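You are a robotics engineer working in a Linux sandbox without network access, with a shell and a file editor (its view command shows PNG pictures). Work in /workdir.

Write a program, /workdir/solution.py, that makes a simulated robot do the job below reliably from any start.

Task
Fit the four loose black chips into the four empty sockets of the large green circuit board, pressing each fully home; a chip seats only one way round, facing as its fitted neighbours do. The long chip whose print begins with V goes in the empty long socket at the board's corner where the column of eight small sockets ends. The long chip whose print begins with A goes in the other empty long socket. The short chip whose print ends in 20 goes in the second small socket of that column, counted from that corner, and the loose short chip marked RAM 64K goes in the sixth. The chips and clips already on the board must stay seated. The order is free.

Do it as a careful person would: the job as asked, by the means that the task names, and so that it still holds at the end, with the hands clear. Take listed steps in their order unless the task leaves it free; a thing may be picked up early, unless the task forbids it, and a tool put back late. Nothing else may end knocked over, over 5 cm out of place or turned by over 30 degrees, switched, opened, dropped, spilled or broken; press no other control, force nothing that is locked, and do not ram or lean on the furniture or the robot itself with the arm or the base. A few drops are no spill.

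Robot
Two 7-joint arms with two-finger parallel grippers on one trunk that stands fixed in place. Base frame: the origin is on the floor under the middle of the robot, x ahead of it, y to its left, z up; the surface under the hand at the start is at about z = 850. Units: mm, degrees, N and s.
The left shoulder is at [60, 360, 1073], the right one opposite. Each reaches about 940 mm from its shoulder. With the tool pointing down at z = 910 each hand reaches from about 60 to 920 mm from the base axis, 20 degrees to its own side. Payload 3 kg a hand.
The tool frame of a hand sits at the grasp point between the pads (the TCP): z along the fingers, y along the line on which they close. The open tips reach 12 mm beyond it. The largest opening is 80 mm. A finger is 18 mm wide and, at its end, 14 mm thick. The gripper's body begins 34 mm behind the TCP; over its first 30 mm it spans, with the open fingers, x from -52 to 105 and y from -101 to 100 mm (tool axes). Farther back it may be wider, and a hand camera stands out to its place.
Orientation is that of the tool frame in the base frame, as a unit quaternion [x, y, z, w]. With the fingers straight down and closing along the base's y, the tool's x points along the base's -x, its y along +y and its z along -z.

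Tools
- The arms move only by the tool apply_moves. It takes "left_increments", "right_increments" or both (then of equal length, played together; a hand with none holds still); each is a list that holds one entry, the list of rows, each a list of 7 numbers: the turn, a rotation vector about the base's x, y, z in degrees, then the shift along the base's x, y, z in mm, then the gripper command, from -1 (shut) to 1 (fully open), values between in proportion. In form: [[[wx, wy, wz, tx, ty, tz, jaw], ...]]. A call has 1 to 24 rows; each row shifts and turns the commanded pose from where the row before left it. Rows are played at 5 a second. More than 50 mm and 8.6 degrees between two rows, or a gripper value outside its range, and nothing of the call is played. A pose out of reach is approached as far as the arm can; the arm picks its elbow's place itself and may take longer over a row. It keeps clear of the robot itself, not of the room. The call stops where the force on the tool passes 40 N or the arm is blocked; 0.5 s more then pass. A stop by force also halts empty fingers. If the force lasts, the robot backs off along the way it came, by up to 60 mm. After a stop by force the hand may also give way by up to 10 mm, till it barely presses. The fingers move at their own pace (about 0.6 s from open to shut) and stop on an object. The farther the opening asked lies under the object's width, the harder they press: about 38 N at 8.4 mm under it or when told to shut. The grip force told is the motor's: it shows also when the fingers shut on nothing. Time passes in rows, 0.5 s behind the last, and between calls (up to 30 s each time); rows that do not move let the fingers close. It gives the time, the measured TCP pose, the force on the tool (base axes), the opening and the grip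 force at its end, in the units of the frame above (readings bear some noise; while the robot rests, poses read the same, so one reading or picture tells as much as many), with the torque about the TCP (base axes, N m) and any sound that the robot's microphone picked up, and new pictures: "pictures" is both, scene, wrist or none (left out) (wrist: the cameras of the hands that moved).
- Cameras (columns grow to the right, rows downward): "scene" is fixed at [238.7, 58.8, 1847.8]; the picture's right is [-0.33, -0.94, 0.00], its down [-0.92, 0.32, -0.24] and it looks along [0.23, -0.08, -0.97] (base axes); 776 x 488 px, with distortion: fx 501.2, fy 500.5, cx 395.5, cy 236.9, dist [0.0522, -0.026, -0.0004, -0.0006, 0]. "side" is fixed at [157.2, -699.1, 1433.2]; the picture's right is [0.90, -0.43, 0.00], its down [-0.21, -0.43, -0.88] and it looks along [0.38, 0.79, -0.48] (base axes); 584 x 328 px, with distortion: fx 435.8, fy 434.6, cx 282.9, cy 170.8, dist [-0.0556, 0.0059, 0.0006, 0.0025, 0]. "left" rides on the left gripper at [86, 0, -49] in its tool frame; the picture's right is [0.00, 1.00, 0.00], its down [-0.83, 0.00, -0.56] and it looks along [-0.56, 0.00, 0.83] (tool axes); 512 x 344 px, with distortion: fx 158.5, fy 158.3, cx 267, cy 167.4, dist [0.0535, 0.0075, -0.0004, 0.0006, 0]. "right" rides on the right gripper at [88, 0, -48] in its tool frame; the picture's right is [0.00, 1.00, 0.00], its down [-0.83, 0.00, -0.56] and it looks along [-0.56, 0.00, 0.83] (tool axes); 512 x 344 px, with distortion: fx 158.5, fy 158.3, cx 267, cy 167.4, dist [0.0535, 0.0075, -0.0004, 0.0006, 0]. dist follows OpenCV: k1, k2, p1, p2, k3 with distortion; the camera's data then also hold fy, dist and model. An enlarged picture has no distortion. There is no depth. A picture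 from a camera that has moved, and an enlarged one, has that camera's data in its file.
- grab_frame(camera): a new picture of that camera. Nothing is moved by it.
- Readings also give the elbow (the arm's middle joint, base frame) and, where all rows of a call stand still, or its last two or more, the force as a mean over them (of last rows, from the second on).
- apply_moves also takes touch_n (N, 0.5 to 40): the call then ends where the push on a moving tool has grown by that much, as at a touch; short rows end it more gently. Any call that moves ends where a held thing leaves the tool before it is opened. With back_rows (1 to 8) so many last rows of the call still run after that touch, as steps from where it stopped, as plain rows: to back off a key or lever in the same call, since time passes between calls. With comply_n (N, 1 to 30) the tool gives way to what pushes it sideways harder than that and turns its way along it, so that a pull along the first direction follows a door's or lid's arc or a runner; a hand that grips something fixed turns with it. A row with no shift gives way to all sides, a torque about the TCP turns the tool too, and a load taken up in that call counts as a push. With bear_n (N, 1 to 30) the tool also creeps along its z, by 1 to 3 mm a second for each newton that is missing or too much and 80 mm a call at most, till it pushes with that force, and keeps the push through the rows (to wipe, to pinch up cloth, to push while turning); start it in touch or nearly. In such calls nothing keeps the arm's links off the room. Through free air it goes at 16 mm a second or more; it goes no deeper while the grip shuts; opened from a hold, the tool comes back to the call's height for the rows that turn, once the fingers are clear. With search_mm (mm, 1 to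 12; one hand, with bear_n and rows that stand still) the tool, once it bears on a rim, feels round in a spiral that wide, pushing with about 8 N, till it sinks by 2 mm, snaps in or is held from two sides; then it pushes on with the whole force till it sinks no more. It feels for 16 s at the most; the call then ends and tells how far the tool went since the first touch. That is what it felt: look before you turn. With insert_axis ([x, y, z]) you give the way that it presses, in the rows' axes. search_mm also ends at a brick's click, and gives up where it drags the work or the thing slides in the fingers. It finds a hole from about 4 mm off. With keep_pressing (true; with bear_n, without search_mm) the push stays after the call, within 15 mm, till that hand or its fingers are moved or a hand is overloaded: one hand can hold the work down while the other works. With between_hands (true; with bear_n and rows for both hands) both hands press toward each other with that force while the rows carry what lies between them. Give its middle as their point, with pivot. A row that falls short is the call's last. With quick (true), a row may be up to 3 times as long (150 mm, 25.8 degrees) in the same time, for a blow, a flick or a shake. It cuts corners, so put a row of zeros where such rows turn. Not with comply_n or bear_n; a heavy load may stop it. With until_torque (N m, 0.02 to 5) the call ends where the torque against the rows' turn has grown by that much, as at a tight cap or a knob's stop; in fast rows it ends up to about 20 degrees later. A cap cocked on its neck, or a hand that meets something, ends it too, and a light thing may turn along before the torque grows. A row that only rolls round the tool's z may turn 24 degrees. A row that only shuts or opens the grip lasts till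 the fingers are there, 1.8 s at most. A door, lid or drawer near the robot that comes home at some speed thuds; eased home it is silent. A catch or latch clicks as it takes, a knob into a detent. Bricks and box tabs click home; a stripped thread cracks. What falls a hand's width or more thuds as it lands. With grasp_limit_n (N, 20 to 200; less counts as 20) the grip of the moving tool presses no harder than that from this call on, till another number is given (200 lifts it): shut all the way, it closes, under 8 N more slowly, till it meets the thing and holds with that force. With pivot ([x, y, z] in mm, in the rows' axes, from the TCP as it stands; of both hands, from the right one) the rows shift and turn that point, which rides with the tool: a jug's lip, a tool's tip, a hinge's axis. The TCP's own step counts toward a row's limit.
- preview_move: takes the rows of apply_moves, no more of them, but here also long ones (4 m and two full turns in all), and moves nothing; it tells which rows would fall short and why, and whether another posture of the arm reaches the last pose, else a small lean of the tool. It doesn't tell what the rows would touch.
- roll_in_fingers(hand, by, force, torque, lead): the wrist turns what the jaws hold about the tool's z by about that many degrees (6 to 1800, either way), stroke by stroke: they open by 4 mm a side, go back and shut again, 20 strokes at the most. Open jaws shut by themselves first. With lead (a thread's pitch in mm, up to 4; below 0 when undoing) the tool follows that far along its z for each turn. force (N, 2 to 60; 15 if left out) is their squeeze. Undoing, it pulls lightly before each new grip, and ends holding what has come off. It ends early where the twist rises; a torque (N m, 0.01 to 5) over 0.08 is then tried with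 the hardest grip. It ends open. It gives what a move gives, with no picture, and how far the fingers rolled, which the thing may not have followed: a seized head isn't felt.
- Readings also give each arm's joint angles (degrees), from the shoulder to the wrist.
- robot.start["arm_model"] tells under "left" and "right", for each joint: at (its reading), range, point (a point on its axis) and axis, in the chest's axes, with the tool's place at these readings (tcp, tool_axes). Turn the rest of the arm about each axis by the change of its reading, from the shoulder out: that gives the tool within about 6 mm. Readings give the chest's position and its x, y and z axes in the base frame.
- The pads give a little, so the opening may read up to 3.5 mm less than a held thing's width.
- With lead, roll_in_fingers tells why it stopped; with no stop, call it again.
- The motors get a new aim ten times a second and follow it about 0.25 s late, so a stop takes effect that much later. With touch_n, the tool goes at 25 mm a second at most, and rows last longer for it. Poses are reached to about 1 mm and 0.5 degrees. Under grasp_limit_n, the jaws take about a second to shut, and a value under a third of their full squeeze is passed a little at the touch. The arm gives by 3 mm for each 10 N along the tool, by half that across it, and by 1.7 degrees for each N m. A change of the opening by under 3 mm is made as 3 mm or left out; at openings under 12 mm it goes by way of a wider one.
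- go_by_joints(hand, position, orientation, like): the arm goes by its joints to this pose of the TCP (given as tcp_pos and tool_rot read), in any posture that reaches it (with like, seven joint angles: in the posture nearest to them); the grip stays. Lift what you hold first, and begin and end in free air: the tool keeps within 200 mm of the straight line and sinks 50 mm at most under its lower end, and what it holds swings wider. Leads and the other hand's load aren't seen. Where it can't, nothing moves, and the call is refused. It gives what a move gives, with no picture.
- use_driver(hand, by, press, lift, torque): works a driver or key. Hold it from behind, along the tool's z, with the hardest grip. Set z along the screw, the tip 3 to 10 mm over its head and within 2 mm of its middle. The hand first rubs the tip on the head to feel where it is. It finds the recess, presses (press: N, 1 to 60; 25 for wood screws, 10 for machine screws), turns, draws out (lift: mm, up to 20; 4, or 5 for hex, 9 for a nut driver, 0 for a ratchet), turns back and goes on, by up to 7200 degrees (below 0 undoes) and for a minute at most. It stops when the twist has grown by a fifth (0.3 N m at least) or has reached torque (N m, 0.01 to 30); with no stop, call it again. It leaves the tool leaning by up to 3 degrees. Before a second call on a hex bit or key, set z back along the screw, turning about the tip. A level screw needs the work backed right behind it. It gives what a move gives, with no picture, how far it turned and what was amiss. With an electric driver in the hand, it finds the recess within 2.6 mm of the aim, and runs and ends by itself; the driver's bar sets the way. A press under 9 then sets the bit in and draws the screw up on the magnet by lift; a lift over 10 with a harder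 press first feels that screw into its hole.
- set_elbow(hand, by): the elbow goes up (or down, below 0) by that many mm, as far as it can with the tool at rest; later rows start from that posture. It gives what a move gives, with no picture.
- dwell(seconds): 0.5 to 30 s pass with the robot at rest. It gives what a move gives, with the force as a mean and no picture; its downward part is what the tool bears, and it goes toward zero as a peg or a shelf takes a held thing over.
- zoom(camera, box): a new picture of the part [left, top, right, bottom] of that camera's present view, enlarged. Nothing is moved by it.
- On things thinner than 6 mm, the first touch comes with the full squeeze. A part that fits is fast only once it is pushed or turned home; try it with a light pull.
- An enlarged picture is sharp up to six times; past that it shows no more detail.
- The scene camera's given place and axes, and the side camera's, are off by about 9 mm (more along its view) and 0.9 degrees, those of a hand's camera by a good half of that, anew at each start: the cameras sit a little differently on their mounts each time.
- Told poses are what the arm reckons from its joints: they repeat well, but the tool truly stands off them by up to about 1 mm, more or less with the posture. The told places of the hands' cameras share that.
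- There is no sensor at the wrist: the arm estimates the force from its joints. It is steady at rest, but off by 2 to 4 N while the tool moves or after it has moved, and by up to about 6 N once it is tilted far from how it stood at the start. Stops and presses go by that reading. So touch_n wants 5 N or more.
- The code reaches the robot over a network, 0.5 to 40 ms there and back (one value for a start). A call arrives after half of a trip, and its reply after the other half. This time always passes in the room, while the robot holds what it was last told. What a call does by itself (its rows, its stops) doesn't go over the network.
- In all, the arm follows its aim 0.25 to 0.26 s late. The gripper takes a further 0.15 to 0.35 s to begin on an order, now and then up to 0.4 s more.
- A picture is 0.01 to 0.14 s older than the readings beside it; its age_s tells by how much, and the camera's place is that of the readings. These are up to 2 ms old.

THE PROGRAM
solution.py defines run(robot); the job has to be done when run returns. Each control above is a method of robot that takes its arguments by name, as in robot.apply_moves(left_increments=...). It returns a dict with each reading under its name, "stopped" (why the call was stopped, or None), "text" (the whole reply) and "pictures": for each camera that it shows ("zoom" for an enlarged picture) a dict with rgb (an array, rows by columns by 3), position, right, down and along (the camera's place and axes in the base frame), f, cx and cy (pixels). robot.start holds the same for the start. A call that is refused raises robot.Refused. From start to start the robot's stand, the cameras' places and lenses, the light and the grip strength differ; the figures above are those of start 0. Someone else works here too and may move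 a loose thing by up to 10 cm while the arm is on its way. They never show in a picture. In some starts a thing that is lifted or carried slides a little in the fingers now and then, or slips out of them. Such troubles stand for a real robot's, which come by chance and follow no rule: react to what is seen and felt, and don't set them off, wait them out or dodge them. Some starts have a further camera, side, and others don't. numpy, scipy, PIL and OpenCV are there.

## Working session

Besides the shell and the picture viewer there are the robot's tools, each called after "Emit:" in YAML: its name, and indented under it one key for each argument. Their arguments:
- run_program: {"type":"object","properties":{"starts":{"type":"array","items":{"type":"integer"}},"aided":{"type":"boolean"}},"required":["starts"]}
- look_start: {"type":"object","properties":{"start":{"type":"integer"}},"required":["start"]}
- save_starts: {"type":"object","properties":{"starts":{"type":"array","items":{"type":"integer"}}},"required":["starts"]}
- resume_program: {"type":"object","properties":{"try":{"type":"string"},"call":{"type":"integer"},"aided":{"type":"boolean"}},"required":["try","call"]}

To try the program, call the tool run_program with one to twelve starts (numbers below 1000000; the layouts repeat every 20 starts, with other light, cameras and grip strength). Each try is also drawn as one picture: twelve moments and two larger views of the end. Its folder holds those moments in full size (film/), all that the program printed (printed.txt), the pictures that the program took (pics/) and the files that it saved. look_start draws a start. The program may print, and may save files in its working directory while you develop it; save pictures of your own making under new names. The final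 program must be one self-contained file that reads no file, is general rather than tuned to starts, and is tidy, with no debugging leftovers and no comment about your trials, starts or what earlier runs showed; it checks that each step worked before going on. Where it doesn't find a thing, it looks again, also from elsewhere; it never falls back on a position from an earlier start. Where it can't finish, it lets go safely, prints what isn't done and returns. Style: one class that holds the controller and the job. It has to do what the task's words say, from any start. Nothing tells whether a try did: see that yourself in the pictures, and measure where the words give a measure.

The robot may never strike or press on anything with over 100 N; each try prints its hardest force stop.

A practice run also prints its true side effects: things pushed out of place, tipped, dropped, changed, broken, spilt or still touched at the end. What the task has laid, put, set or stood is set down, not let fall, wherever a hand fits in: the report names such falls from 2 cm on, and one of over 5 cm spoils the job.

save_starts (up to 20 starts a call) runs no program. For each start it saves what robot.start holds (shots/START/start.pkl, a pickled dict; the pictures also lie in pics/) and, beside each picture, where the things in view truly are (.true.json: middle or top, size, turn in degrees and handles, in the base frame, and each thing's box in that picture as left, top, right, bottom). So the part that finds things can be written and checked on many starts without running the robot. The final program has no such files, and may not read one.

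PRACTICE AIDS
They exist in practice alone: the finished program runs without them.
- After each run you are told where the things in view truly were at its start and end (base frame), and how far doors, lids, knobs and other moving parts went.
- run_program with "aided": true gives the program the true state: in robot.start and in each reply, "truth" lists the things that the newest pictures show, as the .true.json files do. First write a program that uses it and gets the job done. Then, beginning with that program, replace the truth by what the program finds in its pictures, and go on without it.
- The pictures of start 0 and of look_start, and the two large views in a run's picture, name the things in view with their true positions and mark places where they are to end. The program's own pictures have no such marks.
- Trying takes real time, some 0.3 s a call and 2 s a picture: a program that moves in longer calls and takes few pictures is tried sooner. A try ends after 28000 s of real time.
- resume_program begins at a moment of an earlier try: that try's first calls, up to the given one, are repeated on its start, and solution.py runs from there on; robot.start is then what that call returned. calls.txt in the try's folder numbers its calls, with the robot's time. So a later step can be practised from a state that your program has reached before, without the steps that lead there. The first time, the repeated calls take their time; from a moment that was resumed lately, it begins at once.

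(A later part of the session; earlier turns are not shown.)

```bash
cd /workdir; cat dev/job.py
```

```text
    # ---------------------------------------------------------------- measuring

    def calibrate(self):
        """Correct the camera's place on the hand by where it sees the finger pads; tell whether they were clear."""
        for doubt, step in ((18, 0.4), (1, 0.2)):
            view = self.look(self.tool() @ pose((PAD_FACE, 0, 0)), (0, 24 + doubt, 10))
            model = self.pad_model(view.width)
            pads = self.align(view, model, [view.tool], self.ray_shifts(view, view.tool, doubt, doubt, step))
            pads, quality = self.refine(view, model, pads, (9, 9, 9, 0.3, 0.01, 0.3))
            if quality < 0.6:
                return False
            self.mount[self.hand] = inv(pads) @ view.camera
        return True

    def stance(self, frame, across):
        """The level frame at a chip or socket that heads the easier of the two ways in which the hand can grip."""
        return pose(frame[:3, 3], self.wrist_yaw(yaw_of(frame) + (0 if across else 90), 180))

    def hover(self, stance, behind):
        """Bring the hand's camera close over a frame and that far behind it."""
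        self.travel(stance @ pose((-behind, 0, 112) - (DOWN @ self.mount[self.hand])[:3, 3]) @ DOWN)

    def fit(self, view, thing, guess):
        """The pose of a chip or empty socket near a guess, and the share of its edges that agree with the picture."""
        kind = thing.kind
        model = self.socket_model(kind) if thing.empty else self.chip_model(kind)
        play = (2, 2, 2, 0.3, 0.3, 2) if thing.empty else (2, 2, 2, 2, 2, 2)
        frames = [guess @ pose(yaw=yaw) for yaw in spread(72, 12) / kind.length]
        frame = self.align(view, model, frames, self.ray_shifts(view, guess, 1.25, 3.75, 0.25))
        frame = self.refine(view, model, frame, play)[0]
        frame = self.align(view, model, [frame], np.outer(spread(kind.length / 2, PITCH), frame[:3, 0]))
        return self.refine(view, model, frame, play)

    def locate(self, thing, doubt=0):
        """Measure a chip or empty socket within doubt mm of its supposed place; give the picture if it is there."""
        kind, sink = thing.kind, 0 if thing.empty else thing.kind.shoulder
        view = self.look(thing.pose, (kind.length + doubt + 2, kind.span + doubt + 2, 4))
        guesses = [thing.pose]
        if doubt:
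            planes = [level(thing.pose) @ pose((0, 0, -sink), yaw) for yaw in spread(8, 2)]
            finds = self.pin_rows(view, planes, kind.length + doubt + 6, [kind])
            guesses += [raised(find.pose, sink) for find in finds if apart(find.pose, thing.pose) < doubt][:2]
        frame, quality = max((self.fit(view, thing, guess) for guess in guesses), key=lambda entry: entry[1])
        if quality < 0.6:
            return None
        thing.pose = frame
        return view

    def support(self, view, model, frame):
        """How many more of a model's edges agree with a picture than would by chance."""
        frame = self.align(view, model, [frame], self.ray_shifts(view, frame, 1.5, 1.5, 0.25))
        frame, quality = self.refine(view, model, frame, (1, 1, 1, 2, 1, 1))
        return (quality - 0.4) * len(self.visible(view, model, frame).edges)

    def single_rows(self, view, kind, patch):
        """The clearest single rows of pins at a patch, level or sloping."""
        step, rows = 25 / kind.length, []
        for slope in spread(28, 4):
            planes = [patch @ pose((0, 0, rise), yaw) @ leaned(slope)
                      for rise, yaw in grid(spread(12, 2), spread(12 * step, step))]
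            rows += [row for row in self.pin_rows(view, planes, kind.length + 14, [kind], paired=False)
                     if apart(row.pose, patch) < kind.span + 10]
        return sorted(rows, key=lambda row: tilt_of(row.pose) / 1000 - row.score)[:6 if kind is LONG else 16]

    def possible_poses(self, kind, patch):
        """The poses, likeliest first, in which a chip may lie at a patch: upright, tilted, on its side or its back."""
        model, views, fits = self.chip_model(kind), [], []
        for behind in (60, 5):
            self.hover(self.stance(patch, False), behind)
            views.append(self.look(patch, (kind.length + 8, kind.span + 10, 6)))
        attitudes = np.array_split(np.arange(-30, 211, 3 if kind is LONG else 5), 3)
        for row, rolls in product(self.single_rows(views[0], kind, patch), attitudes):
            frames = [row.pose @ pose(yaw=yaw) @ leaned(slope) @ rolled(roll) @ pose((0, -kind.span, 2))
                      for yaw, slope, roll in grid((0, 180), spread(2, 2), rolls)]
            guess = self.align(views[0], model, frames, self.ray_shifts(views[0], row.pose, 2.4, 4.8, 0.4))
            frame, quality = self.fit(views[0], row, guess)
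            if quality > 0.5 and transform(frame, solid(kind))[:, 2].min() > BENCH - 4:
                support = [self.support(view, model, frame) / kind.pins for view in views]
                if min(support) > 0.3 and sum(support) > 3.5:
                    fits.append((sum(support), frame))
        poses = []
        for _, frame in sorted(fits, key=lambda entry: -entry[0]):
            if all(apart(frame, other) > 3 or abs(tilt_of(frame) - tilt_of(other)) > 30 for other in poses):
                poses.append(frame)
        return poses

    def examine(self, chip):
        """Look at an upright chip from close above to measure it and see how it faces; give the picture if so."""
        for behind in (20, 45):
            self.hover(self.stance(chip.pose, chip.kind.across), behind)
            seen = SimpleNamespace(**vars(chip))
            view = self.locate(seen, 6)
            sign = self.notch_sign(view, seen.kind, seen.pose) if view else 0
            if abs(sign) > 0.3:
                chip.pose = seen.pose @ pose(yaw=0 if sign > 0 else 180)
                return view
        return None

    def identify(self, chip):
        """Examine a loose chip and hand it to the task that names its print; tell whether the print was clear."""
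        view = self.examine(chip)
        if not view or self.is_known(chip):
            return False
        lines = self.print_lines(view, chip.kind, chip.pose)
        (other, _), (best, mark) = sorted((self.likeness(lines, mark, at_end), mark)
                                          for mark, (kind, at_end) in MARKS.items() if kind is chip.kind)
        if best < max(0.45, other + 0.1):
            return False
        self.tasks[mark].chip = chip
        return True

    def measure_hold(self, chip):
        """Measure how a chip sits in the fingers; tell whether that is deep and straight enough to fit it."""
        kind, model, tool = chip.kind, self.chip_model(chip.kind), self.tool()
        view = self.look(raised(tool @ chip.hold, -4), (kind.length + 3, kind.span + 3, 7))
        middle = pose(chip.hold[:3, 3])
        frames = [tool @ middle @ leaned(lean) @ inv(middle) @ chip.hold
                  for lean in spread(6, 0.5 if kind is LONG else 1.5)]
        shifts = grid(spread(1.2, 0.2), spread(0.8, 0.2), np.arange(-2, 5, 0.2)) @ tool[:3, :3].T
        fits = [self.refine(view, model, self.align(view, model, part, shifts), (2, 2, 2, 3, 3, 1))
                for part in np.array_split(frames, 3)]
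        frame, quality = max(fits, key=lambda entry: entry[1])
        if quality < 0.5:
            return False
        chip.hold = inv(tool) @ frame
        return chip.hold[2, 3] < TIP - 1 and tilt_of(frame) < 5

    # ---------------------------------------------------------------- the board

    def green_outline(self, view):
        """The frame and the half sizes of the largest green thing in a picture, if that is large enough."""
        green = (self.greenness(cv2.GaussianBlur(view.rgb, (0, 0), 1.5)) > 0.12).astype(np.uint8)
        gap = int(16 * view.f / (view.camera[2, 3] - BOARD)) | 1
        green = cv2.morphologyEx(green, cv2.MORPH_CLOSE, np.ones((gap, gap)))
        patches = cv2.findContours(green, cv2.RETR_EXTERNAL, cv2.CHAIN_APPROX_SIMPLE)[0]
        if not patches:
            return None
        flat = (max(patches, key=cv2.contourArea)[:, 0] - view.centre) / view.f
        rays = flat @ view.camera[:3, :2].T + view.camera[:3, 2]
        points = view.camera[:2, 3] + rays[:, :2] * (BOARD - view.camera[2, 3]) / rays[:, 2:]
        middle, size, yaw = cv2.minAreaRect(points.astype(np.float32))
        if min(size) < 120:
            return None
        return SimpleNamespace(pose=pose((*middle, BOARD), yaw), half=np.array(size) / 2)

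    def scan_area(self, area):
        """Scan an area, each time from the same place; the first scan is kept to be compared with later ones."""
        self.choose_hand(area.pose)
        self.travel(area.pose @ pose((30 + area.aside[0], area.aside[1], 230)) @ leaned(15) @ DOWN)
        view = self.scan(area.pose[:3, 3], area.reach)
        area.first = area.first or view
        return view

    def bench_areas(self):
        """Areas that cover the bench within reach twice over, starting with the one in front of the board."""
        front = self.board.pose[0, 3] - abs(self.board.pose[0, :2]) @ self.board.half - 160
        steps = sorted((step for step in grid(spread(4, 1), spread(2, 1)) if step.sum() % 2 == 0), key=norm)
        return [SimpleNamespace(pose=pose((x, y, BENCH + 6)), reach=np.array([135, 198]), aside=(0, 0), first=None)
                for x, y in np.array(steps) * (100, 165) + (front, 0) if 200 < x < 780]

    @staticmethod
    def find_column(parts):
        """The eight small sockets, filled or not, that stand side by side at even steps."""
        short = [part for part in parts if part.kind is SHORT and part.score > 0.6]
        places = np.array([part.pose[:2, 3] for part in short])
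        best, column = 6.4, None
        for first, last in combinations(short, 2):
            along, across = abs((inv(first.pose) @ last.pose)[:2, 3])
            if along < 10 and 10.5 < across / 7 < 16:
                gaps = norm(np.linspace(first.pose[:2, 3], last.pose[:2, 3], 8)[:, None] - places, axis=2)
                members = [short[index] for index in gaps.argmin(1)]
                score = sum(member.score for member in members)
                if gaps.min(1).max() < 3.5 and score > best:
                    best, column = score, members
        return column

    @staticmethod
    def name_sockets(column, long):
        """For each mark its socket, with the nearest fitted chips of its kind."""
        _, corner, way = min((apart(part.pose, column[::way][0].pose), index, way)
                             for index, part in enumerate(long) for way in (1, -1))
        others = [part for part in long if part.empty and part is not long[corner]]
        sockets = dict(zip(MARKS, [long[corner], column[::way][1], column[::way][5], *others]))
        for socket in sockets.values():
            fitted = [part for part in (long if socket.kind is LONG else column)
                      if all(part is not other for other in sockets.values())]
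            socket.neighbours = sorted(fitted, key=lambda part: apart(part.pose, socket.pose))[:3]
        return sockets

    def survey_board(self):
        """Find the board and the sockets still to be filled; tell whether that worked."""
        for camera, aside in (("scene", (0, 0)), ("scene", (-25, 50)), ("left", (15, -50)), ("right", (-50, 0))):
            self.park()
            picture = self.robot.grab_frame(camera=camera)["pictures"][camera]
            rough = self.green_outline(self.make_view(picture, self.camera_pose(picture)))
            if not rough:
                continue
            area = SimpleNamespace(pose=pose(rough.pose[:3, 3]), reach=abs(rough.pose[:2, :2]) @ rough.half + 60,
                                   aside=aside, first=None)
            view = self.scan_area(area)
            board = self.green_outline(view) or rough
            planes = [board.pose @ pose(yaw=yaw) for yaw in grid(spread(5, 1), (0, 90)).sum(1)]
            parts = self.pin_rows(view, planes, board.half.max() + 20)
            column, long = self.find_column(parts), [part for part in parts if part.kind is LONG and part.score > 0.75]
            sockets = self.name_sockets(column, long) if column and long else {}
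            if all(task.mark in sockets for task in self.open_tasks()):
                self.board, board.parts = board, column + long
                self.areas = [area, *self.bench_areas()]
                for task in self.open_tasks():
                    task.socket = sockets[task.mark]
                    task.socket.empty, task.socket.faced = True, False
                return True
        return False

    def follow_board(self, part, before):
        """Shift the board and its other parts by as much as a part was found to lie off its supposed place."""
        shift = pose((*(part.pose - before)[:2, 3], 0))
        for other in (self.board, *self.board.parts):
            if other is not part:
                other.pose = shift @ other.pose

    def measure_socket(self, socket):
        """Measure an empty socket and find how it faces; tell whether that worked."""
        self.choose_hand(socket.pose)
        before = socket.pose
        for place in ((30, 0, 48), (50, 0, 65)):
            self.travel(self.stance(before, socket.kind.across) @ pose(place) @ DOWN)
            if self.locate(socket, 6):
                socket.pose = level(socket.pose)
                self.follow_board(socket, before)
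                socket.faced = socket.faced or self.face_socket(socket)
                return socket.faced
        return False

    def face_socket(self, socket):
        """Turn a socket's frame to face as most of its fitted neighbours do; tell whether they showed a way."""
        votes = 0
        for neighbour in socket.neighbours:
            if abs(votes) < 2 and self.examine(neighbour):
                votes += np.sign(neighbour.pose[:3, 0] @ socket.pose[:3, 0])
        socket.pose = socket.pose @ pose(yaw=180 if votes < 0 else 0)
        return votes != 0

    def on_board(self, frame, margin=12):
        return (abs((inv(self.board.pose) @ frame)[:2, 3]) < self.board.half + margin).all()

    def in_the_open(self, frame):
        """Whether a place is so far from the board that the hand can lean there as it likes."""
        return not self.on_board(frame, 110)

    def way_off_board(self, frame):
        """The direction from a place on the board to its nearest edge, and how far it is till clear of that edge."""
        place = (inv(self.board.pose) @ frame)[:2, 3]
        gaps = self.board.half + 25 - abs(place)
        axis = gaps.argmin()
        return self.board.pose[:3, axis] * np.sign(place[axis]), gaps[axis]

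    # ---------------------------------------------------------------- looking for the loose chips

    def open_tasks(self):
        return [task for task in self.tasks.values() if not task.done]

    def known_chips(self):
        """The chips that are fitted on the board, and the loose ones whose places are known."""
< truncated lines 266-272 >
...     and abs(wrap(yaw_of(other.pose) - yaw_of(chip.pose), 180)) < 7 for other in self.known_chips())

    @staticmethod
    def lose(task, place):
        """Note that a task's chip has to be looked for again, starting from a place."""
        task.chip, task.last_place = None, pose((*place[:2, 3], BENCH + 6), yaw_of(place))

    def inspect(self, task, patch):
        """Look closely at a patch. An upright chip there is read; a tumbled one is taken for the one that was lost."""
        self.choose_hand(task.socket.pose)
        for frame in self.possible_poses(task.kind, patch):
            opposed = frame[:3, 0] @ task.socket.pose[:3, 0] < 0
            chip = SimpleNamespace(kind=task.kind, pose=frame @ pose(yaw=180 if opposed else 0), empty=False)
            if self.is_known(chip):
                continue
            if tilt_of(frame) < 20 and self.identify(chip):
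                return
            if (tilt_of(frame) >= 20 or self.on_board(frame)) and not self.is_known(chip):
                task.chip = chip
                return

    def search_area(self, task, area, inspected):
        """Read the chips that stand in an area, off the board. For a lost chip, also inspect where it may have fallen."""
        view = self.scan_area(area)
        finds = self.pin_rows(view, [area.pose @ pose(yaw=yaw) for yaw in range(0, 180, 2)], norm(area.reach))
        finds = [find for find in finds if find.score > 0.6 and not (find.empty or self.on_board(find.pose))][:8]
        for find in finds:
            if not self.is_known(find) and any(one.kind is find.kind and not one.chip for one in self.open_tasks()):
                self.identify(find)
        if task.chip or task.last_place is None:
            return
        patches = sorted(self.new_patches(area, view, task.kind), key=lambda patch: apart(patch, task.last_place))
        patches += [find.pose for find in finds if find.kind is task.kind and not self.is_known(find)]
        for patch in patches + [task.last_place]:
            if not task.chip and apart(patch, task.last_place) < 150 and all(apart(patch, at) > 3 for at in inspected):
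                inspected.append(patch)
                self.inspect(task, patch)

    def find_chip(self, task):
        """Look for a task's chip where it was last, then in areas farther and farther off; tell whether it is found."""
        place, inspected = self.areas[1].pose if task.last_place is None else task.last_place, []

        def remoteness(area):
            return norm(np.maximum(abs(place - area.pose)[:2, 3] - area.reach + 50, 0)) + (0 if area.first else 100)

        for area in sorted(self.areas, key=remoteness):
            if not task.chip:
                self.search_area(task, area, inspected)
        return task.chip is not None

    # ---------------------------------------------------------------- handling

    @staticmethod
    def rate_grip(grip, faces, obstacles):
        """How well the pads cover two faces of a chip, and how well the fingers keep off the points around it."""
        faces = [transform(inv(grip), face) for face in faces]
        cover = min(((abs(face[:, 0]) < PAD_FACE) & (face[:, 2] < TIP - 0.7)).sum() for face in faces) / 2
        half = abs(faces[0][:, 1]).max()
        x, y, z = transform(inv(grip), obstacles).T
        gap = np.max([abs(x) - PAD_FACE, z - TIP, half - 1.5 - abs(y), abs(y) - half - 18], axis=0).min(initial=1.5)
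        return min(cover, 20) + 6 * gap if gap > 0.3 and cover > 3 else -np.inf

    def plan_grip(self, task):
        """The best tool pose to grip a chip, with whether it grips across; nothing if other chips leave no room.

        Over the board the hand leans outward, away from the tall parts. On the open bench it leans against the roll
        of a tumbled chip, which can then be laid down more nearly upright.
        """
        chip, kind, options = task.chip, task.kind, []
        near = [other for other in self.known_chips()
                if other is not chip and apart(other.pose, chip.pose) < kind.length + other.kind.length + 15]
        for other in near:
            self.locate(other, 4)
        obstacles = np.vstack([np.empty((0, 3))] + [transform(other.pose, solid(other.kind)) for other in near])
        failed = [(grip.across, grip.lean) for grip in task.failed_grips if apart(grip.chip, chip.pose) < 6]
        points = solid(kind)
        body = transform(chip.pose, points)
        middle, floor, leans = pose(body.mean(0)), body[:, 2].min(), (0,)
        if self.on_board(chip.pose):
            middle = middle @ offset([0, 0, 0, *5 * np.cross((0, 0, 1), self.way_off_board(chip.pose)[0])])
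            floor, leans = max(floor, BOARD - 5), (0, -12, 12)
        elif tilt_of(chip.pose) > 45 and self.in_the_open(chip.pose):
            leans = (np.clip(-righting(inv(self.stance(chip.pose, False)) @ chip.pose), -20, 35),)
        for across in (False, True) if tilt_of(chip.pose) < 25 else (False,):
            axis = points[:, int(across)]
            faces = body[axis == axis.min()], body[axis == axis.max()]
            heading = middle @ pose(yaw=yaw_of(self.stance(chip.pose, across)))
            for lean, slide, rise in product(leans, spread(kind.length + 4, 1.5), (0, -1.5, 1, 2)):
                grip = heading @ pose((slide, 0, 0)) @ leaned(lean) @ pose((0, 0, TIP)) @ DOWN
                depth = max(middle[2, 3] + kind.height / 2 - kind.grip + rise, floor + 1.5)
                grip = raised(grip, depth - transform(grip, PROFILE)[:, 2].min())
                cost = (0.1 * abs(lean) + 0.2 * abs(slide) + abs(rise) + 3 * (across != kind.across)
                        + 10 * failed.count((across, lean)))
                options.append((self.rate_grip(grip, faces, obstacles) - cost, grip, across, lean))
        score, grip, across, lean = max(options, key=lambda option: option[0])
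        return SimpleNamespace(pose=grip, across=across, lean=lean, chip=chip.pose) if score > -np.inf else None

    def comes_free(self):
        """Lift what is gripped a little, and tell whether the board and its chips stayed behind; else put it back."""
        start, reach = self.tool(), (25, 40, 0)
        floor = pose((*transform(start, (10, 0, TIP))[:2], BOARD - 3), yaw_of(start))
        before = self.look(floor, reach)
        self.move(raised(start, 5), step=2)
        after = self.look(floor, reach)
        patterns = [self.detail(self.plan_view(view, view.smooth, plane, reach, 0.5)).ravel()
                    for view, plane in ((before, floor), (after, floor), (after, after.tool @ inv(start) @ floor))]
        _, stayed, followed = np.corrcoef(patterns)[0]
        if self.sound == "pop" or followed > stayed + 0.35:
            self.lower(raised(start, -20), force=PRESS_FORCE if self.sound == "pop" else TOUCH_FORCE)
            return False
        return True

    def pick(self, chip, grip):
        """Grip a chip and lift it; tell whether it is held."""
        size, tight = 2 * (chip.kind.contacts if grip.across else chip.kind.length), self.on_board(chip.pose)
        self.opening = size + (8 if tight else 14)
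        self.travel(raised(grip.pose, 14))
        self.lower(grip.pose, step=2.5)
        if not tight and tilt_of(chip.pose) < 12:
            self.locate(chip)
        chip.hold = inv(self.tool()) @ chip.pose
        chip.hold[1, 3] -= transform(chip.hold, (0, 0, -chip.kind.height / 2))[1]
        if norm((self.tool() - grip.pose)[:3, 3]) > 3:
            return False
        self.set_jaws(0)
        if abs(self.width() - size) > 3.5 or tight and not self.comes_free():
            self.let_go()
            return False
        return self.carry(chip, self.tool(), step=8)

    @staticmethod
    def at_height(chip, tool, height):
        """The tool pose, raised or lowered till the lowest point of the hand and its chip is at a height."""
        points = np.vstack([PROFILE, transform(chip.hold, solid(chip.kind))])
        return raised(tool, height - transform(tool, points)[:, 2].min())

    def carry(self, chip, *goals, step=18):
        """Take the held chip through tool poses, just over the parts on the board; tell whether it is still held."""
        self.move(*[self.at_height(chip, goal, BOARD + 9) for goal in goals], step=step, rest=2)
        return self.holding()

    def let_go(self):
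        self.set_jaws(self.width() + 5)
        self.move(raised(self.tool(), 20), step=8, rest=0)

    def lay_down(self, task):
        """Set the held chip on a free place, as nearly upright and facing like its socket as the hand allows."""
        chip = task.chip
        attitude = leaned(np.clip(righting(DOWN @ chip.hold), -20, 55)) @ DOWN
        yaw = self.wrist_yaw(yaw_of(task.socket.pose) - yaw_of(attitude @ chip.hold))
        way = [pose(self.free_place[:3, 3], yaw) @ attitude]
        if self.on_board(self.tool()):
            outward, gap = self.way_off_board(self.tool())
            way.insert(0, pose(outward * gap) @ self.tool())
        if self.carry(chip, *way):
            self.lower(self.at_height(chip, way[-1], BENCH - 3), step=1.5)
            self.let_go()

    def set_on_socket(self, task):
        """Bring the held chip in from the nearest edge of the board and set it on its socket; tell if it is there."""
        chip, socket = task.chip, task.socket
        if not self.measure_hold(chip):
            return False
        goal = socket.pose @ inv(chip.hold)
        if abs(wrap(yaw_of(goal @ DOWN) - yaw_of(self.stance(socket.pose, task.kind.across)))) > 45:
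            return False
        outward, gap = self.way_off_board(socket.pose)
        entry = pose(outward * gap) @ goal
        abreast = pose(outward * max((entry - self.tool())[:3, 3] @ outward, 0)) @ self.tool()
        if not (self.carry(chip, abreast, entry) and self.measure_hold(chip)):
            return False
        seen = SimpleNamespace(**vars(socket))
        if not self.locate(seen):
            return False
        if apart(seen.pose, socket.pose) > PITCH / 2:
            socket.pose = level(seen.pose)
        goal = socket.pose @ inv(chip.hold)
        goal[2, 3] = socket.pose[2, 3] + task.kind.room + TIP
        if not self.carry(chip, goal):
            return False
        self.move(raised(goal, 4), step=3)
        self.lower(goal)
        self.let_go()
        chip.pose = raised(socket.pose, SEATED)
        return True

    def bring(self, task, direct):
        """Pick a chip up and set it on its socket, or else on a free place; tell whether it is on the socket."""
        chip, grip = task.chip, self.plan_grip(task)
        if not grip:
            self.lose(task, chip.pose)
            return False
        if self.pick(chip, grip):
            task.failed_grips, task.failed_presses = [], 0
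            if self.free_place is None or direct and grip.across == task.kind.across and self.in_the_open(chip.pose):
                self.free_place = chip.pose
            if direct and self.set_on_socket(task):
                return True
            if self.holding():
                self.lay_down(task)
        else:
            task.failed_grips.append(grip)
        self.lose(task, self.tool() @ chip.hold)
        return False

    @staticmethod
    def in_socket(task):
        """Whether the chip sits in its socket the right way round."""
        error = inv(raised(task.socket.pose, SEATED)) @ task.chip.pose
        return (abs(error[:3, 3]) < (2.2, 1.9, 2)).all() and norm(turn_of(error)) < 7

    def press(self, task):
        """Press the chip home with an edge of the shut fingers, which spares its neighbours; tell if it snapped in."""
        self.opening = 0
        heading = yaw_of(self.stance(task.socket.pose, task.kind.across))
        for along in (0, 0.4, -0.4):
            middle = transform(task.chip.pose, (along * task.kind.length, 0, 0))
            edge = pose(middle, heading) @ leaned(7) @ pose((-PAD_FACE, 0, TIP)) @ DOWN
            self.move(raised(edge, 25), raised(edge, 8))
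            self.lower(raised(edge, -4))
            if abs(self.tool()[2, 3] - edge[2, 3]) < 2.5:
                self.lower(raised(self.tool(), -20), force=PRESS_FORCE)
            self.move(raised(self.tool(), 20), step=8, rest=0)
            if self.sound == "snap":
                return True
        return False

    # ---------------------------------------------------------------- the job

    def prepare(self, task):
        """Measure the socket, then make sure that the chip still lies where it did; tell whether both are there."""
        if not (self.measure_socket(task.socket) or self.survey_board() and self.measure_socket(task.socket)):
            return False
        chip = task.chip
        self.lose(task, chip.pose)
        self.identify(chip)
        return task.chip is not None

    def attempt(self, task):
        """Bring a chip on from wherever it lies: into its socket, or to where it can be gripped better."""
        self.sound = None
        if task.failed_presses or not self.in_socket(task):
            direct = tilt_of(task.chip.pose) < 12 and not self.on_board(task.chip.pose)
            if direct and not self.prepare(task) or not self.bring(task, direct):
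                return
            if self.sound != "snap" and self.examine(task.chip) and not self.in_socket(task):
                return
        if self.press(task):
            task.done, task.socket.empty, task.socket.pose = True, False, raised(task.socket.pose, SEATED)
            return
        task.failed_presses += 1
        neighbour = task.socket.neighbours[0]
        before = neighbour.pose
        if self.examine(neighbour):
            self.follow_board(neighbour, before)
        if not self.examine(task.chip):
            self.lose(task, task.chip.pose)

    def work_on(self, task):
        """Go on with a chip till it is seated, can't be found or won't go in."""
        for _ in range(8):
            if task.done or len(task.failed_grips) > 4 or not (task.chip or self.find_chip(task)):
                return
            self.attempt(task)

    def run(self):
        try:
            for self.hand in SIDE:
                self.opening = 20
                for yaw in (0, 40, -40):
                    self.park(yaw)
                    if self.calibrate():
                        break
            if self.survey_board():
                for task in self.open_tasks() * 2:
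                    self.work_on(task)
                    if task.chip:
                        self.lose(task, task.chip.pose)
        except self.robot.Refused as refusal:
            print(f"Stopped, because the robot refused a call: {refusal}")
            if self.holding():
                self.lower(raised(self.tool(), -40), step=1.5)
                self.let_go()
        self.park()
        for task in self.open_tasks():
            print(f'Not done: the chip marked "{task.mark}" is not seated in its socket.')


def run(robot):
    ChipFitter(robot).run()
```

```bash
cd /workdir; sed -n 226,256p dev/core.py; echo ......; sed -n 260,276p dev/job.py; echo ......; cat dev/log.py; cat dev/x6.py; cat dev/off.py; cat dev/sum3.sh; cat dev/pp.py; ls runs | tail -30
```

```text
        full = np.array(lens["rgb"].shape[1::-1])
        size = full * np.clip((np.ptp(pixels, axis=0) / full).max(), 1 / 6, 1)
        corner = np.clip((pixels.min(0) + pixels.max(0) - size) / 2 + (lens["cx"], lens["cy"]), 0, full - size)
        box = [int(round(value)) for value in (*corner, *corner + size)]
        return self.make_view(self.robot.zoom(camera=self.hand, box=box)["pictures"]["zoom"], camera)

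    def scan(self, middle, reach):
        """A sharp picture of a wide level area, joined from enlarged ones, as if the camera looked straight down."""
        half, scale = np.array([45, 66]), 0.3
        counts = np.ceil(np.array(reach) / half).astype(int)
        xs, ys = ((2 * np.arange(count) + 1 - count) * size for count, size in zip(counts, half))

        def tile(x, y):
            frame = pose(middle + (x, y, 0))
            view = self.look(frame, (*half + 1, 0))
            return self.plan_view(view, view.rgb, frame, half, scale)[:-1, :-1]

        rgb = np.vstack([np.hstack([tile(x, y) for x in xs]) for y in ys])[::-1].copy()
        eye = (self.tool() @ self.mount[self.hand])[:3, 3]
        column, row = ((eye - middle)[:2] + counts * half) / scale
        picture = {"rgb": rgb, "f": (eye - middle)[2] / scale, "cx": column, "cy": len(rgb) - 1 - row}
        return self.make_view(picture, pose(eye, 180) @ DOWN)

    @staticmethod
    def project(view, frame, points):
        points = transform(inv(view.camera) @ frame, points)
        return view.centre + view.f * points[..., :2] / points[..., 2:]

    def plan_view(self, view, image, frame, reach, scale):
        """The image laid on a frame's xy plane: x grows along the columns and y along the rows."""
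        x, y = np.meshgrid(spread(reach[0], scale), spread(reach[1], scale))
......

    def open_tasks(self):
        return [task for task in self.tasks.values() if not task.done]

    def known_chips(self):
        """The chips that are fitted on the board, and the loose ones whose places are known."""
        return ([part for part in self.board.parts if not part.empty]
                + [task.chip for task in self.open_tasks() if task.chip])

    def is_known(self, chip):
        return any(other.kind is chip.kind and apart(other.pose, chip.pose) < 5
                   and chip.pose[2, 3] < other.pose[2, 3] + 4.5
                   and abs(wrap(yaw_of(other.pose) - yaw_of(chip.pose), 180)) < 7 for other in self.known_chips())

    @staticmethod
    def lose(task, place):
        """Note that a task's chip has to be looked for again, starting from a place."""
......


# ======== dev only ========
import pickle, time, traceback
np.set_printoptions(precision=1, suppress=True, linewidth=200)
def lv(T): return '['+' '.join(f'{a:.1f}' for a in np.r_[T[:3,3],turn_of(inv(level(T))@T)[:2],yaw_of(T)])+']'
def brief(a):
    if isinstance(a,np.ndarray): return lv(a) if a.shape==(4,4) else str(a)
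    if isinstance(a,SimpleNamespace):
        if hasattr(a,'rgb'): return 'view'
        if hasattr(a,'mark'): return a.mark
        if hasattr(a,'pins'): return 'LS'[a.pins==8]
        return (brief(a.kind) if hasattr(a,'kind') else str(getattr(a,'half','')))+lv(a.pose)
    if isinstance(a,float): return f'{a:.2f}'
    if isinstance(a,dict): return ' '.join(k+':'+brief(v) for k,v in a.items())
    if isinstance(a,(tuple,list)): return ','.join(map(brief,a[:6])) if not(len(a) and isinstance(a[0],np.ndarray) and a[0].size>16) else f'{len(a)}x'
    return str(a)
class Logged(ChipFitter):
    def __init__(s,robot):
        super().__init__(robot); s.views=[]; s.out=open('log.txt','w'); s.t0=time.time(); s.depth=0
    def log(s,*a): print(f"{s.state['clock']:.0f}|{time.time()-s.t0:.0f}|v{len(s.views)-1}"+' '*s.depth,*a,file=s.out,flush=True)
    def make_view(s,*a):
        v=super().make_view(*a); s.views.append(v); return v
    def scan(s,*a):
        n=len(s.views); v=super().scan(*a); s.views[n:]=[v]; return v
    def play(s,steps,**o):
        r=super().play(steps,**o); st=s.state; h=s.hand
        s.log('play',h[0],len(steps),*o.values(),lv(s.tool()@DOWN),'F',st[h+'_contact_force'],'w',s.width(),(st['stopped'] or '').replace('the force on the tool','F').split('): ')[-1][:30].upper(),'HEARD '+st['heard'] if st.get('heard') else ''); return r
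    def refine(s,view,model,frame,play):
        T,q=super().refine(view,model,frame,play); s.q=q; return T,q
    def measure_hold(s,chip):
        r=super().measure_hold(chip); s.log('hold',r,lv(DOWN@chip.hold),f'q{s.q:.2f}'); return r
    def support(s,view,model,frame):
        r=super().support(view,model,frame); s.log('support',lv(frame),f'{r:.0f} q{s.q:.2f}'); return r
    def comes_free(s):
        r=super().comes_free(); s.log('CORR %.2f'%np.corrcoef(*[s.detail(v.gray).ravel() for v in s.views[-2:]])[0,1]); return r
    def let_go(s):
        t=s.cur; s.log('let_go',lv(inv(t.socket.pose)@s.tool()@t.chip.hold)); return super().let_go()
    def work_on(s,t): s.cur=t; return super().work_on(t)
    def plan_grip(s,t):
        g=super().plan_grip(t); s.log('plan_grip',brief(t.chip),f'tilt {tilt_of(t.chip.pose):.0f}',g and (lv(g.pose@DOWN),g.across,float(g.lean))); return g
    def dump(s):
        s.out.flush()
        pickle.dump([dict(rgb=v.rgb,f=v.f,cx=v.centre[0],cy=v.centre[1],camera=v.camera,tool=v.tool,width=v.width) for v in s.views],open('views.pkl','wb'))
def _wrap(name,before):
    f=getattr(ChipFitter,name)
    def g(s,*a,**k):
        t=brief(a[1:2] if name=='fit' else a[:1] if name=='pick' else a[:2] if name=='search_area' else () if name in('name_sockets','notch_sign') else a)
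        if before: s.log('>>',name,t)
        s.depth+=1
        try: r=getattr(super(Logged,s),name)(*a,**k)
        finally: s.depth-=1
        s.log(name,t,'=',brief(r)); return r
    setattr(Logged,name,g)
for n in 'calibrate fit locate notch_sign likeness green_outline name_sockets survey_board measure_socket find_chip pick lay_down set_on_socket in_socket press attempt new_patches possible_poses search_area face_socket identify'.split(): _wrap(n,n in('attempt',))
def run(robot):
    s=Dev(robot)
    try: s.run()
    finally: s.dump()
Dev=Logged
class Dev(Logged):
    "forced drops over the board, once a chip"
    def carry(s,chip,*goals,**k):
        t=s.cur
        if not hasattr(s,'rng'): s.rng=np.random.default_rng(int(abs(s.lens['scene']['position'][0])*1000)); s.dropped=set()
        if t.mark not in s.dropped and len(goals)==1 and apart(goals[0],t.socket.pose)<5 and apart(s.tool(),goals[0])>20:
            s.dropped.add(t.mark); rng=s.rng
            aside=(s.tool()-goals[0])[:3,3]*(1,1,0); wild=rng.random()<.5
            at=pose(aside*rng.uniform(0.0,.7)+wild*np.r_[rng.uniform(-5,5,2),0])@goals[0]@pose(yaw=wild*rng.uniform(-20,20))
            super().carry(chip,at); s.log('>> DROP',t.mark,wild,lv(inv(t.socket.pose)@s.tool()@chip.hold))
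            s.set_jaws(s.width()+12); s.move(raised(s.tool(),10)); s.set_jaws(0)
            return False
        return super().carry(chip,*goals,**k)
import sys,pickle,time,glob; sys.path.insert(0,'/workdir/dev')
exec(open('/workdir/dev/core.py').read()+open('/workdir/dev/job.py').read())
from mont import mont
np.set_printoptions(precision=2,suppress=True,linewidth=170)
F=ChipFitter.__new__(ChipFitter); LONG.name='l'; SHORT.name='s'
def vec(T): return np.r_[T[:3,3],turn_of(T)]
def lv(T): return np.r_[T[:3,3],turn_of(inv(level(T))@T)[:2],yaw_of(T)]
def mk(p,camera,tool,width):
    return ChipFitter.make_view(SimpleNamespace(tool=lambda:tool,width=lambda:width),p,camera)
def toolof(p):
    T=pose(p['tcp']); T[:3,:3]=Rotation.from_quat(p['quat']).as_matrix(); return T
def V(p,mount): return mk(p,toolof(p)@mount,toolof(p),p['width'])
def draw(v,items,k=1,gamma=.6):
    I=cv2.resize((255*(v.rgb/255.)**gamma).astype(np.uint8),None,fx=k,fy=k,interpolation=cv2.INTER_CUBIC if k>=1 else cv2.INTER_AREA)
    for M,T,*c in items:
        for a,b in F.project(v,T,F.visible(v,M,T).edges):
            cv2.line(I,tuple(np.int32(((a+.5)*k-.5)*16)),tuple(np.int32(((b+.5)*k-.5)*16)),c[0] if c else (255,60,0),1,cv2.LINE_AA,4)
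    return I
def load(run,start=None):
    d=glob.glob(f'/workdir/runs/{run:03d}_start{"*" if start is None else start}')[0]
    return [mk(p,p['camera'],p['tool'],p['width']) for p in pickle.load(open(d+'/views.pkl','rb'))]
def show(f): return ' '.join(f"{i.kind.name}{'E' if i.empty else ''}({i.pose[0,3]:.0f},{i.pose[1,3]:.0f},{yaw_of(i.pose):.0f}){i.score:.2f}" for i in f)
sh /workdir/dev/sum2.sh $1 $2 | grep -v lay_down | sed -E "s/\('\[[-0-9.]+ [-0-9.]+ ([-0-9.]+) [-0-9.]+ [-0-9.]+ ([-0-9.]+)\]',/z\1 y\2/; s/plan_grip/G/; s/play.*THE HELD.*/LEFT/; /CORR/!s/\.[0-9]//g"
exec(open('/workdir/dev/off.py').read())
import re
def replay(vs,i,kind,patch):
    it=iter(vs[i-1:i+1]); F.hover=lambda *a:None; F.look=lambda *a:next(it); F.hand='left'; sc=[]
    def sup(v,m,f):
        r=ChipFitter.support(F,v,m,f); sc.append((r,f)); return r
    F.support=sup; t=time.time(); F.possible_poses(kind,patch)
    out=sorted([(a[0]+b[0],a[0],b[0],a[1]) for a,b in zip(sc[::2],sc[1::2])],key=lambda e:-e[0]); keep=[]
    for e in out:
        if not any(norm((e[3]-k[3])[:3,3])<1 and abs(tilt_of(e[3])-tilt_of(k[3]))<3 for k in keep): keep.append(e)
    return keep,time.time()-t
if __name__=='__main__':
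  run=int(sys.argv[1])
  for st in map(int,sys.argv[2:]):
    vs=load(run,st); n=0
    for l in open(f'/workdir/runs/{run:03d}_start{st}/log.txt'):
        if ' possible_poses ' in l:
            a=np.array(re.findall(r'\[([^\]]*)\]',l)[0].split(),float); i=int(l.split()[0].split('v')[1]); kind=LONG if 'poses L' in l else SHORT
            if st==2 and run==17 and (75<i<108 or i>130): continue
            keep,t=replay(vs,i,kind,pose(a[:3],a[5]))
            print(st,i,kind.name,a[:2].round(),f'{t:.0f}s',' | '.join(f'{e[1]:.0f}+{e[2]:.0f} ({e[3][0,3]:.0f} {e[3][1,3]:.0f} {e[3][2,3]:.1f}) t{tilt_of(e[3]):.0f}' for e in keep[:3]),flush=True)
011_start8
011_start9
012_start5
013_start5
014_start0
014_start1
014_start2
014_start5
014_start7
014_start8
015_start3
015_start5
015_start9
016_start0
016_start1
016_start2
016_start9
017_start2
017_start4
017_start6
018_start3
018_start7
018_start8
019_start2
020_start10
020_start11
020_start3
020_start4
020_start5
020_start6
```

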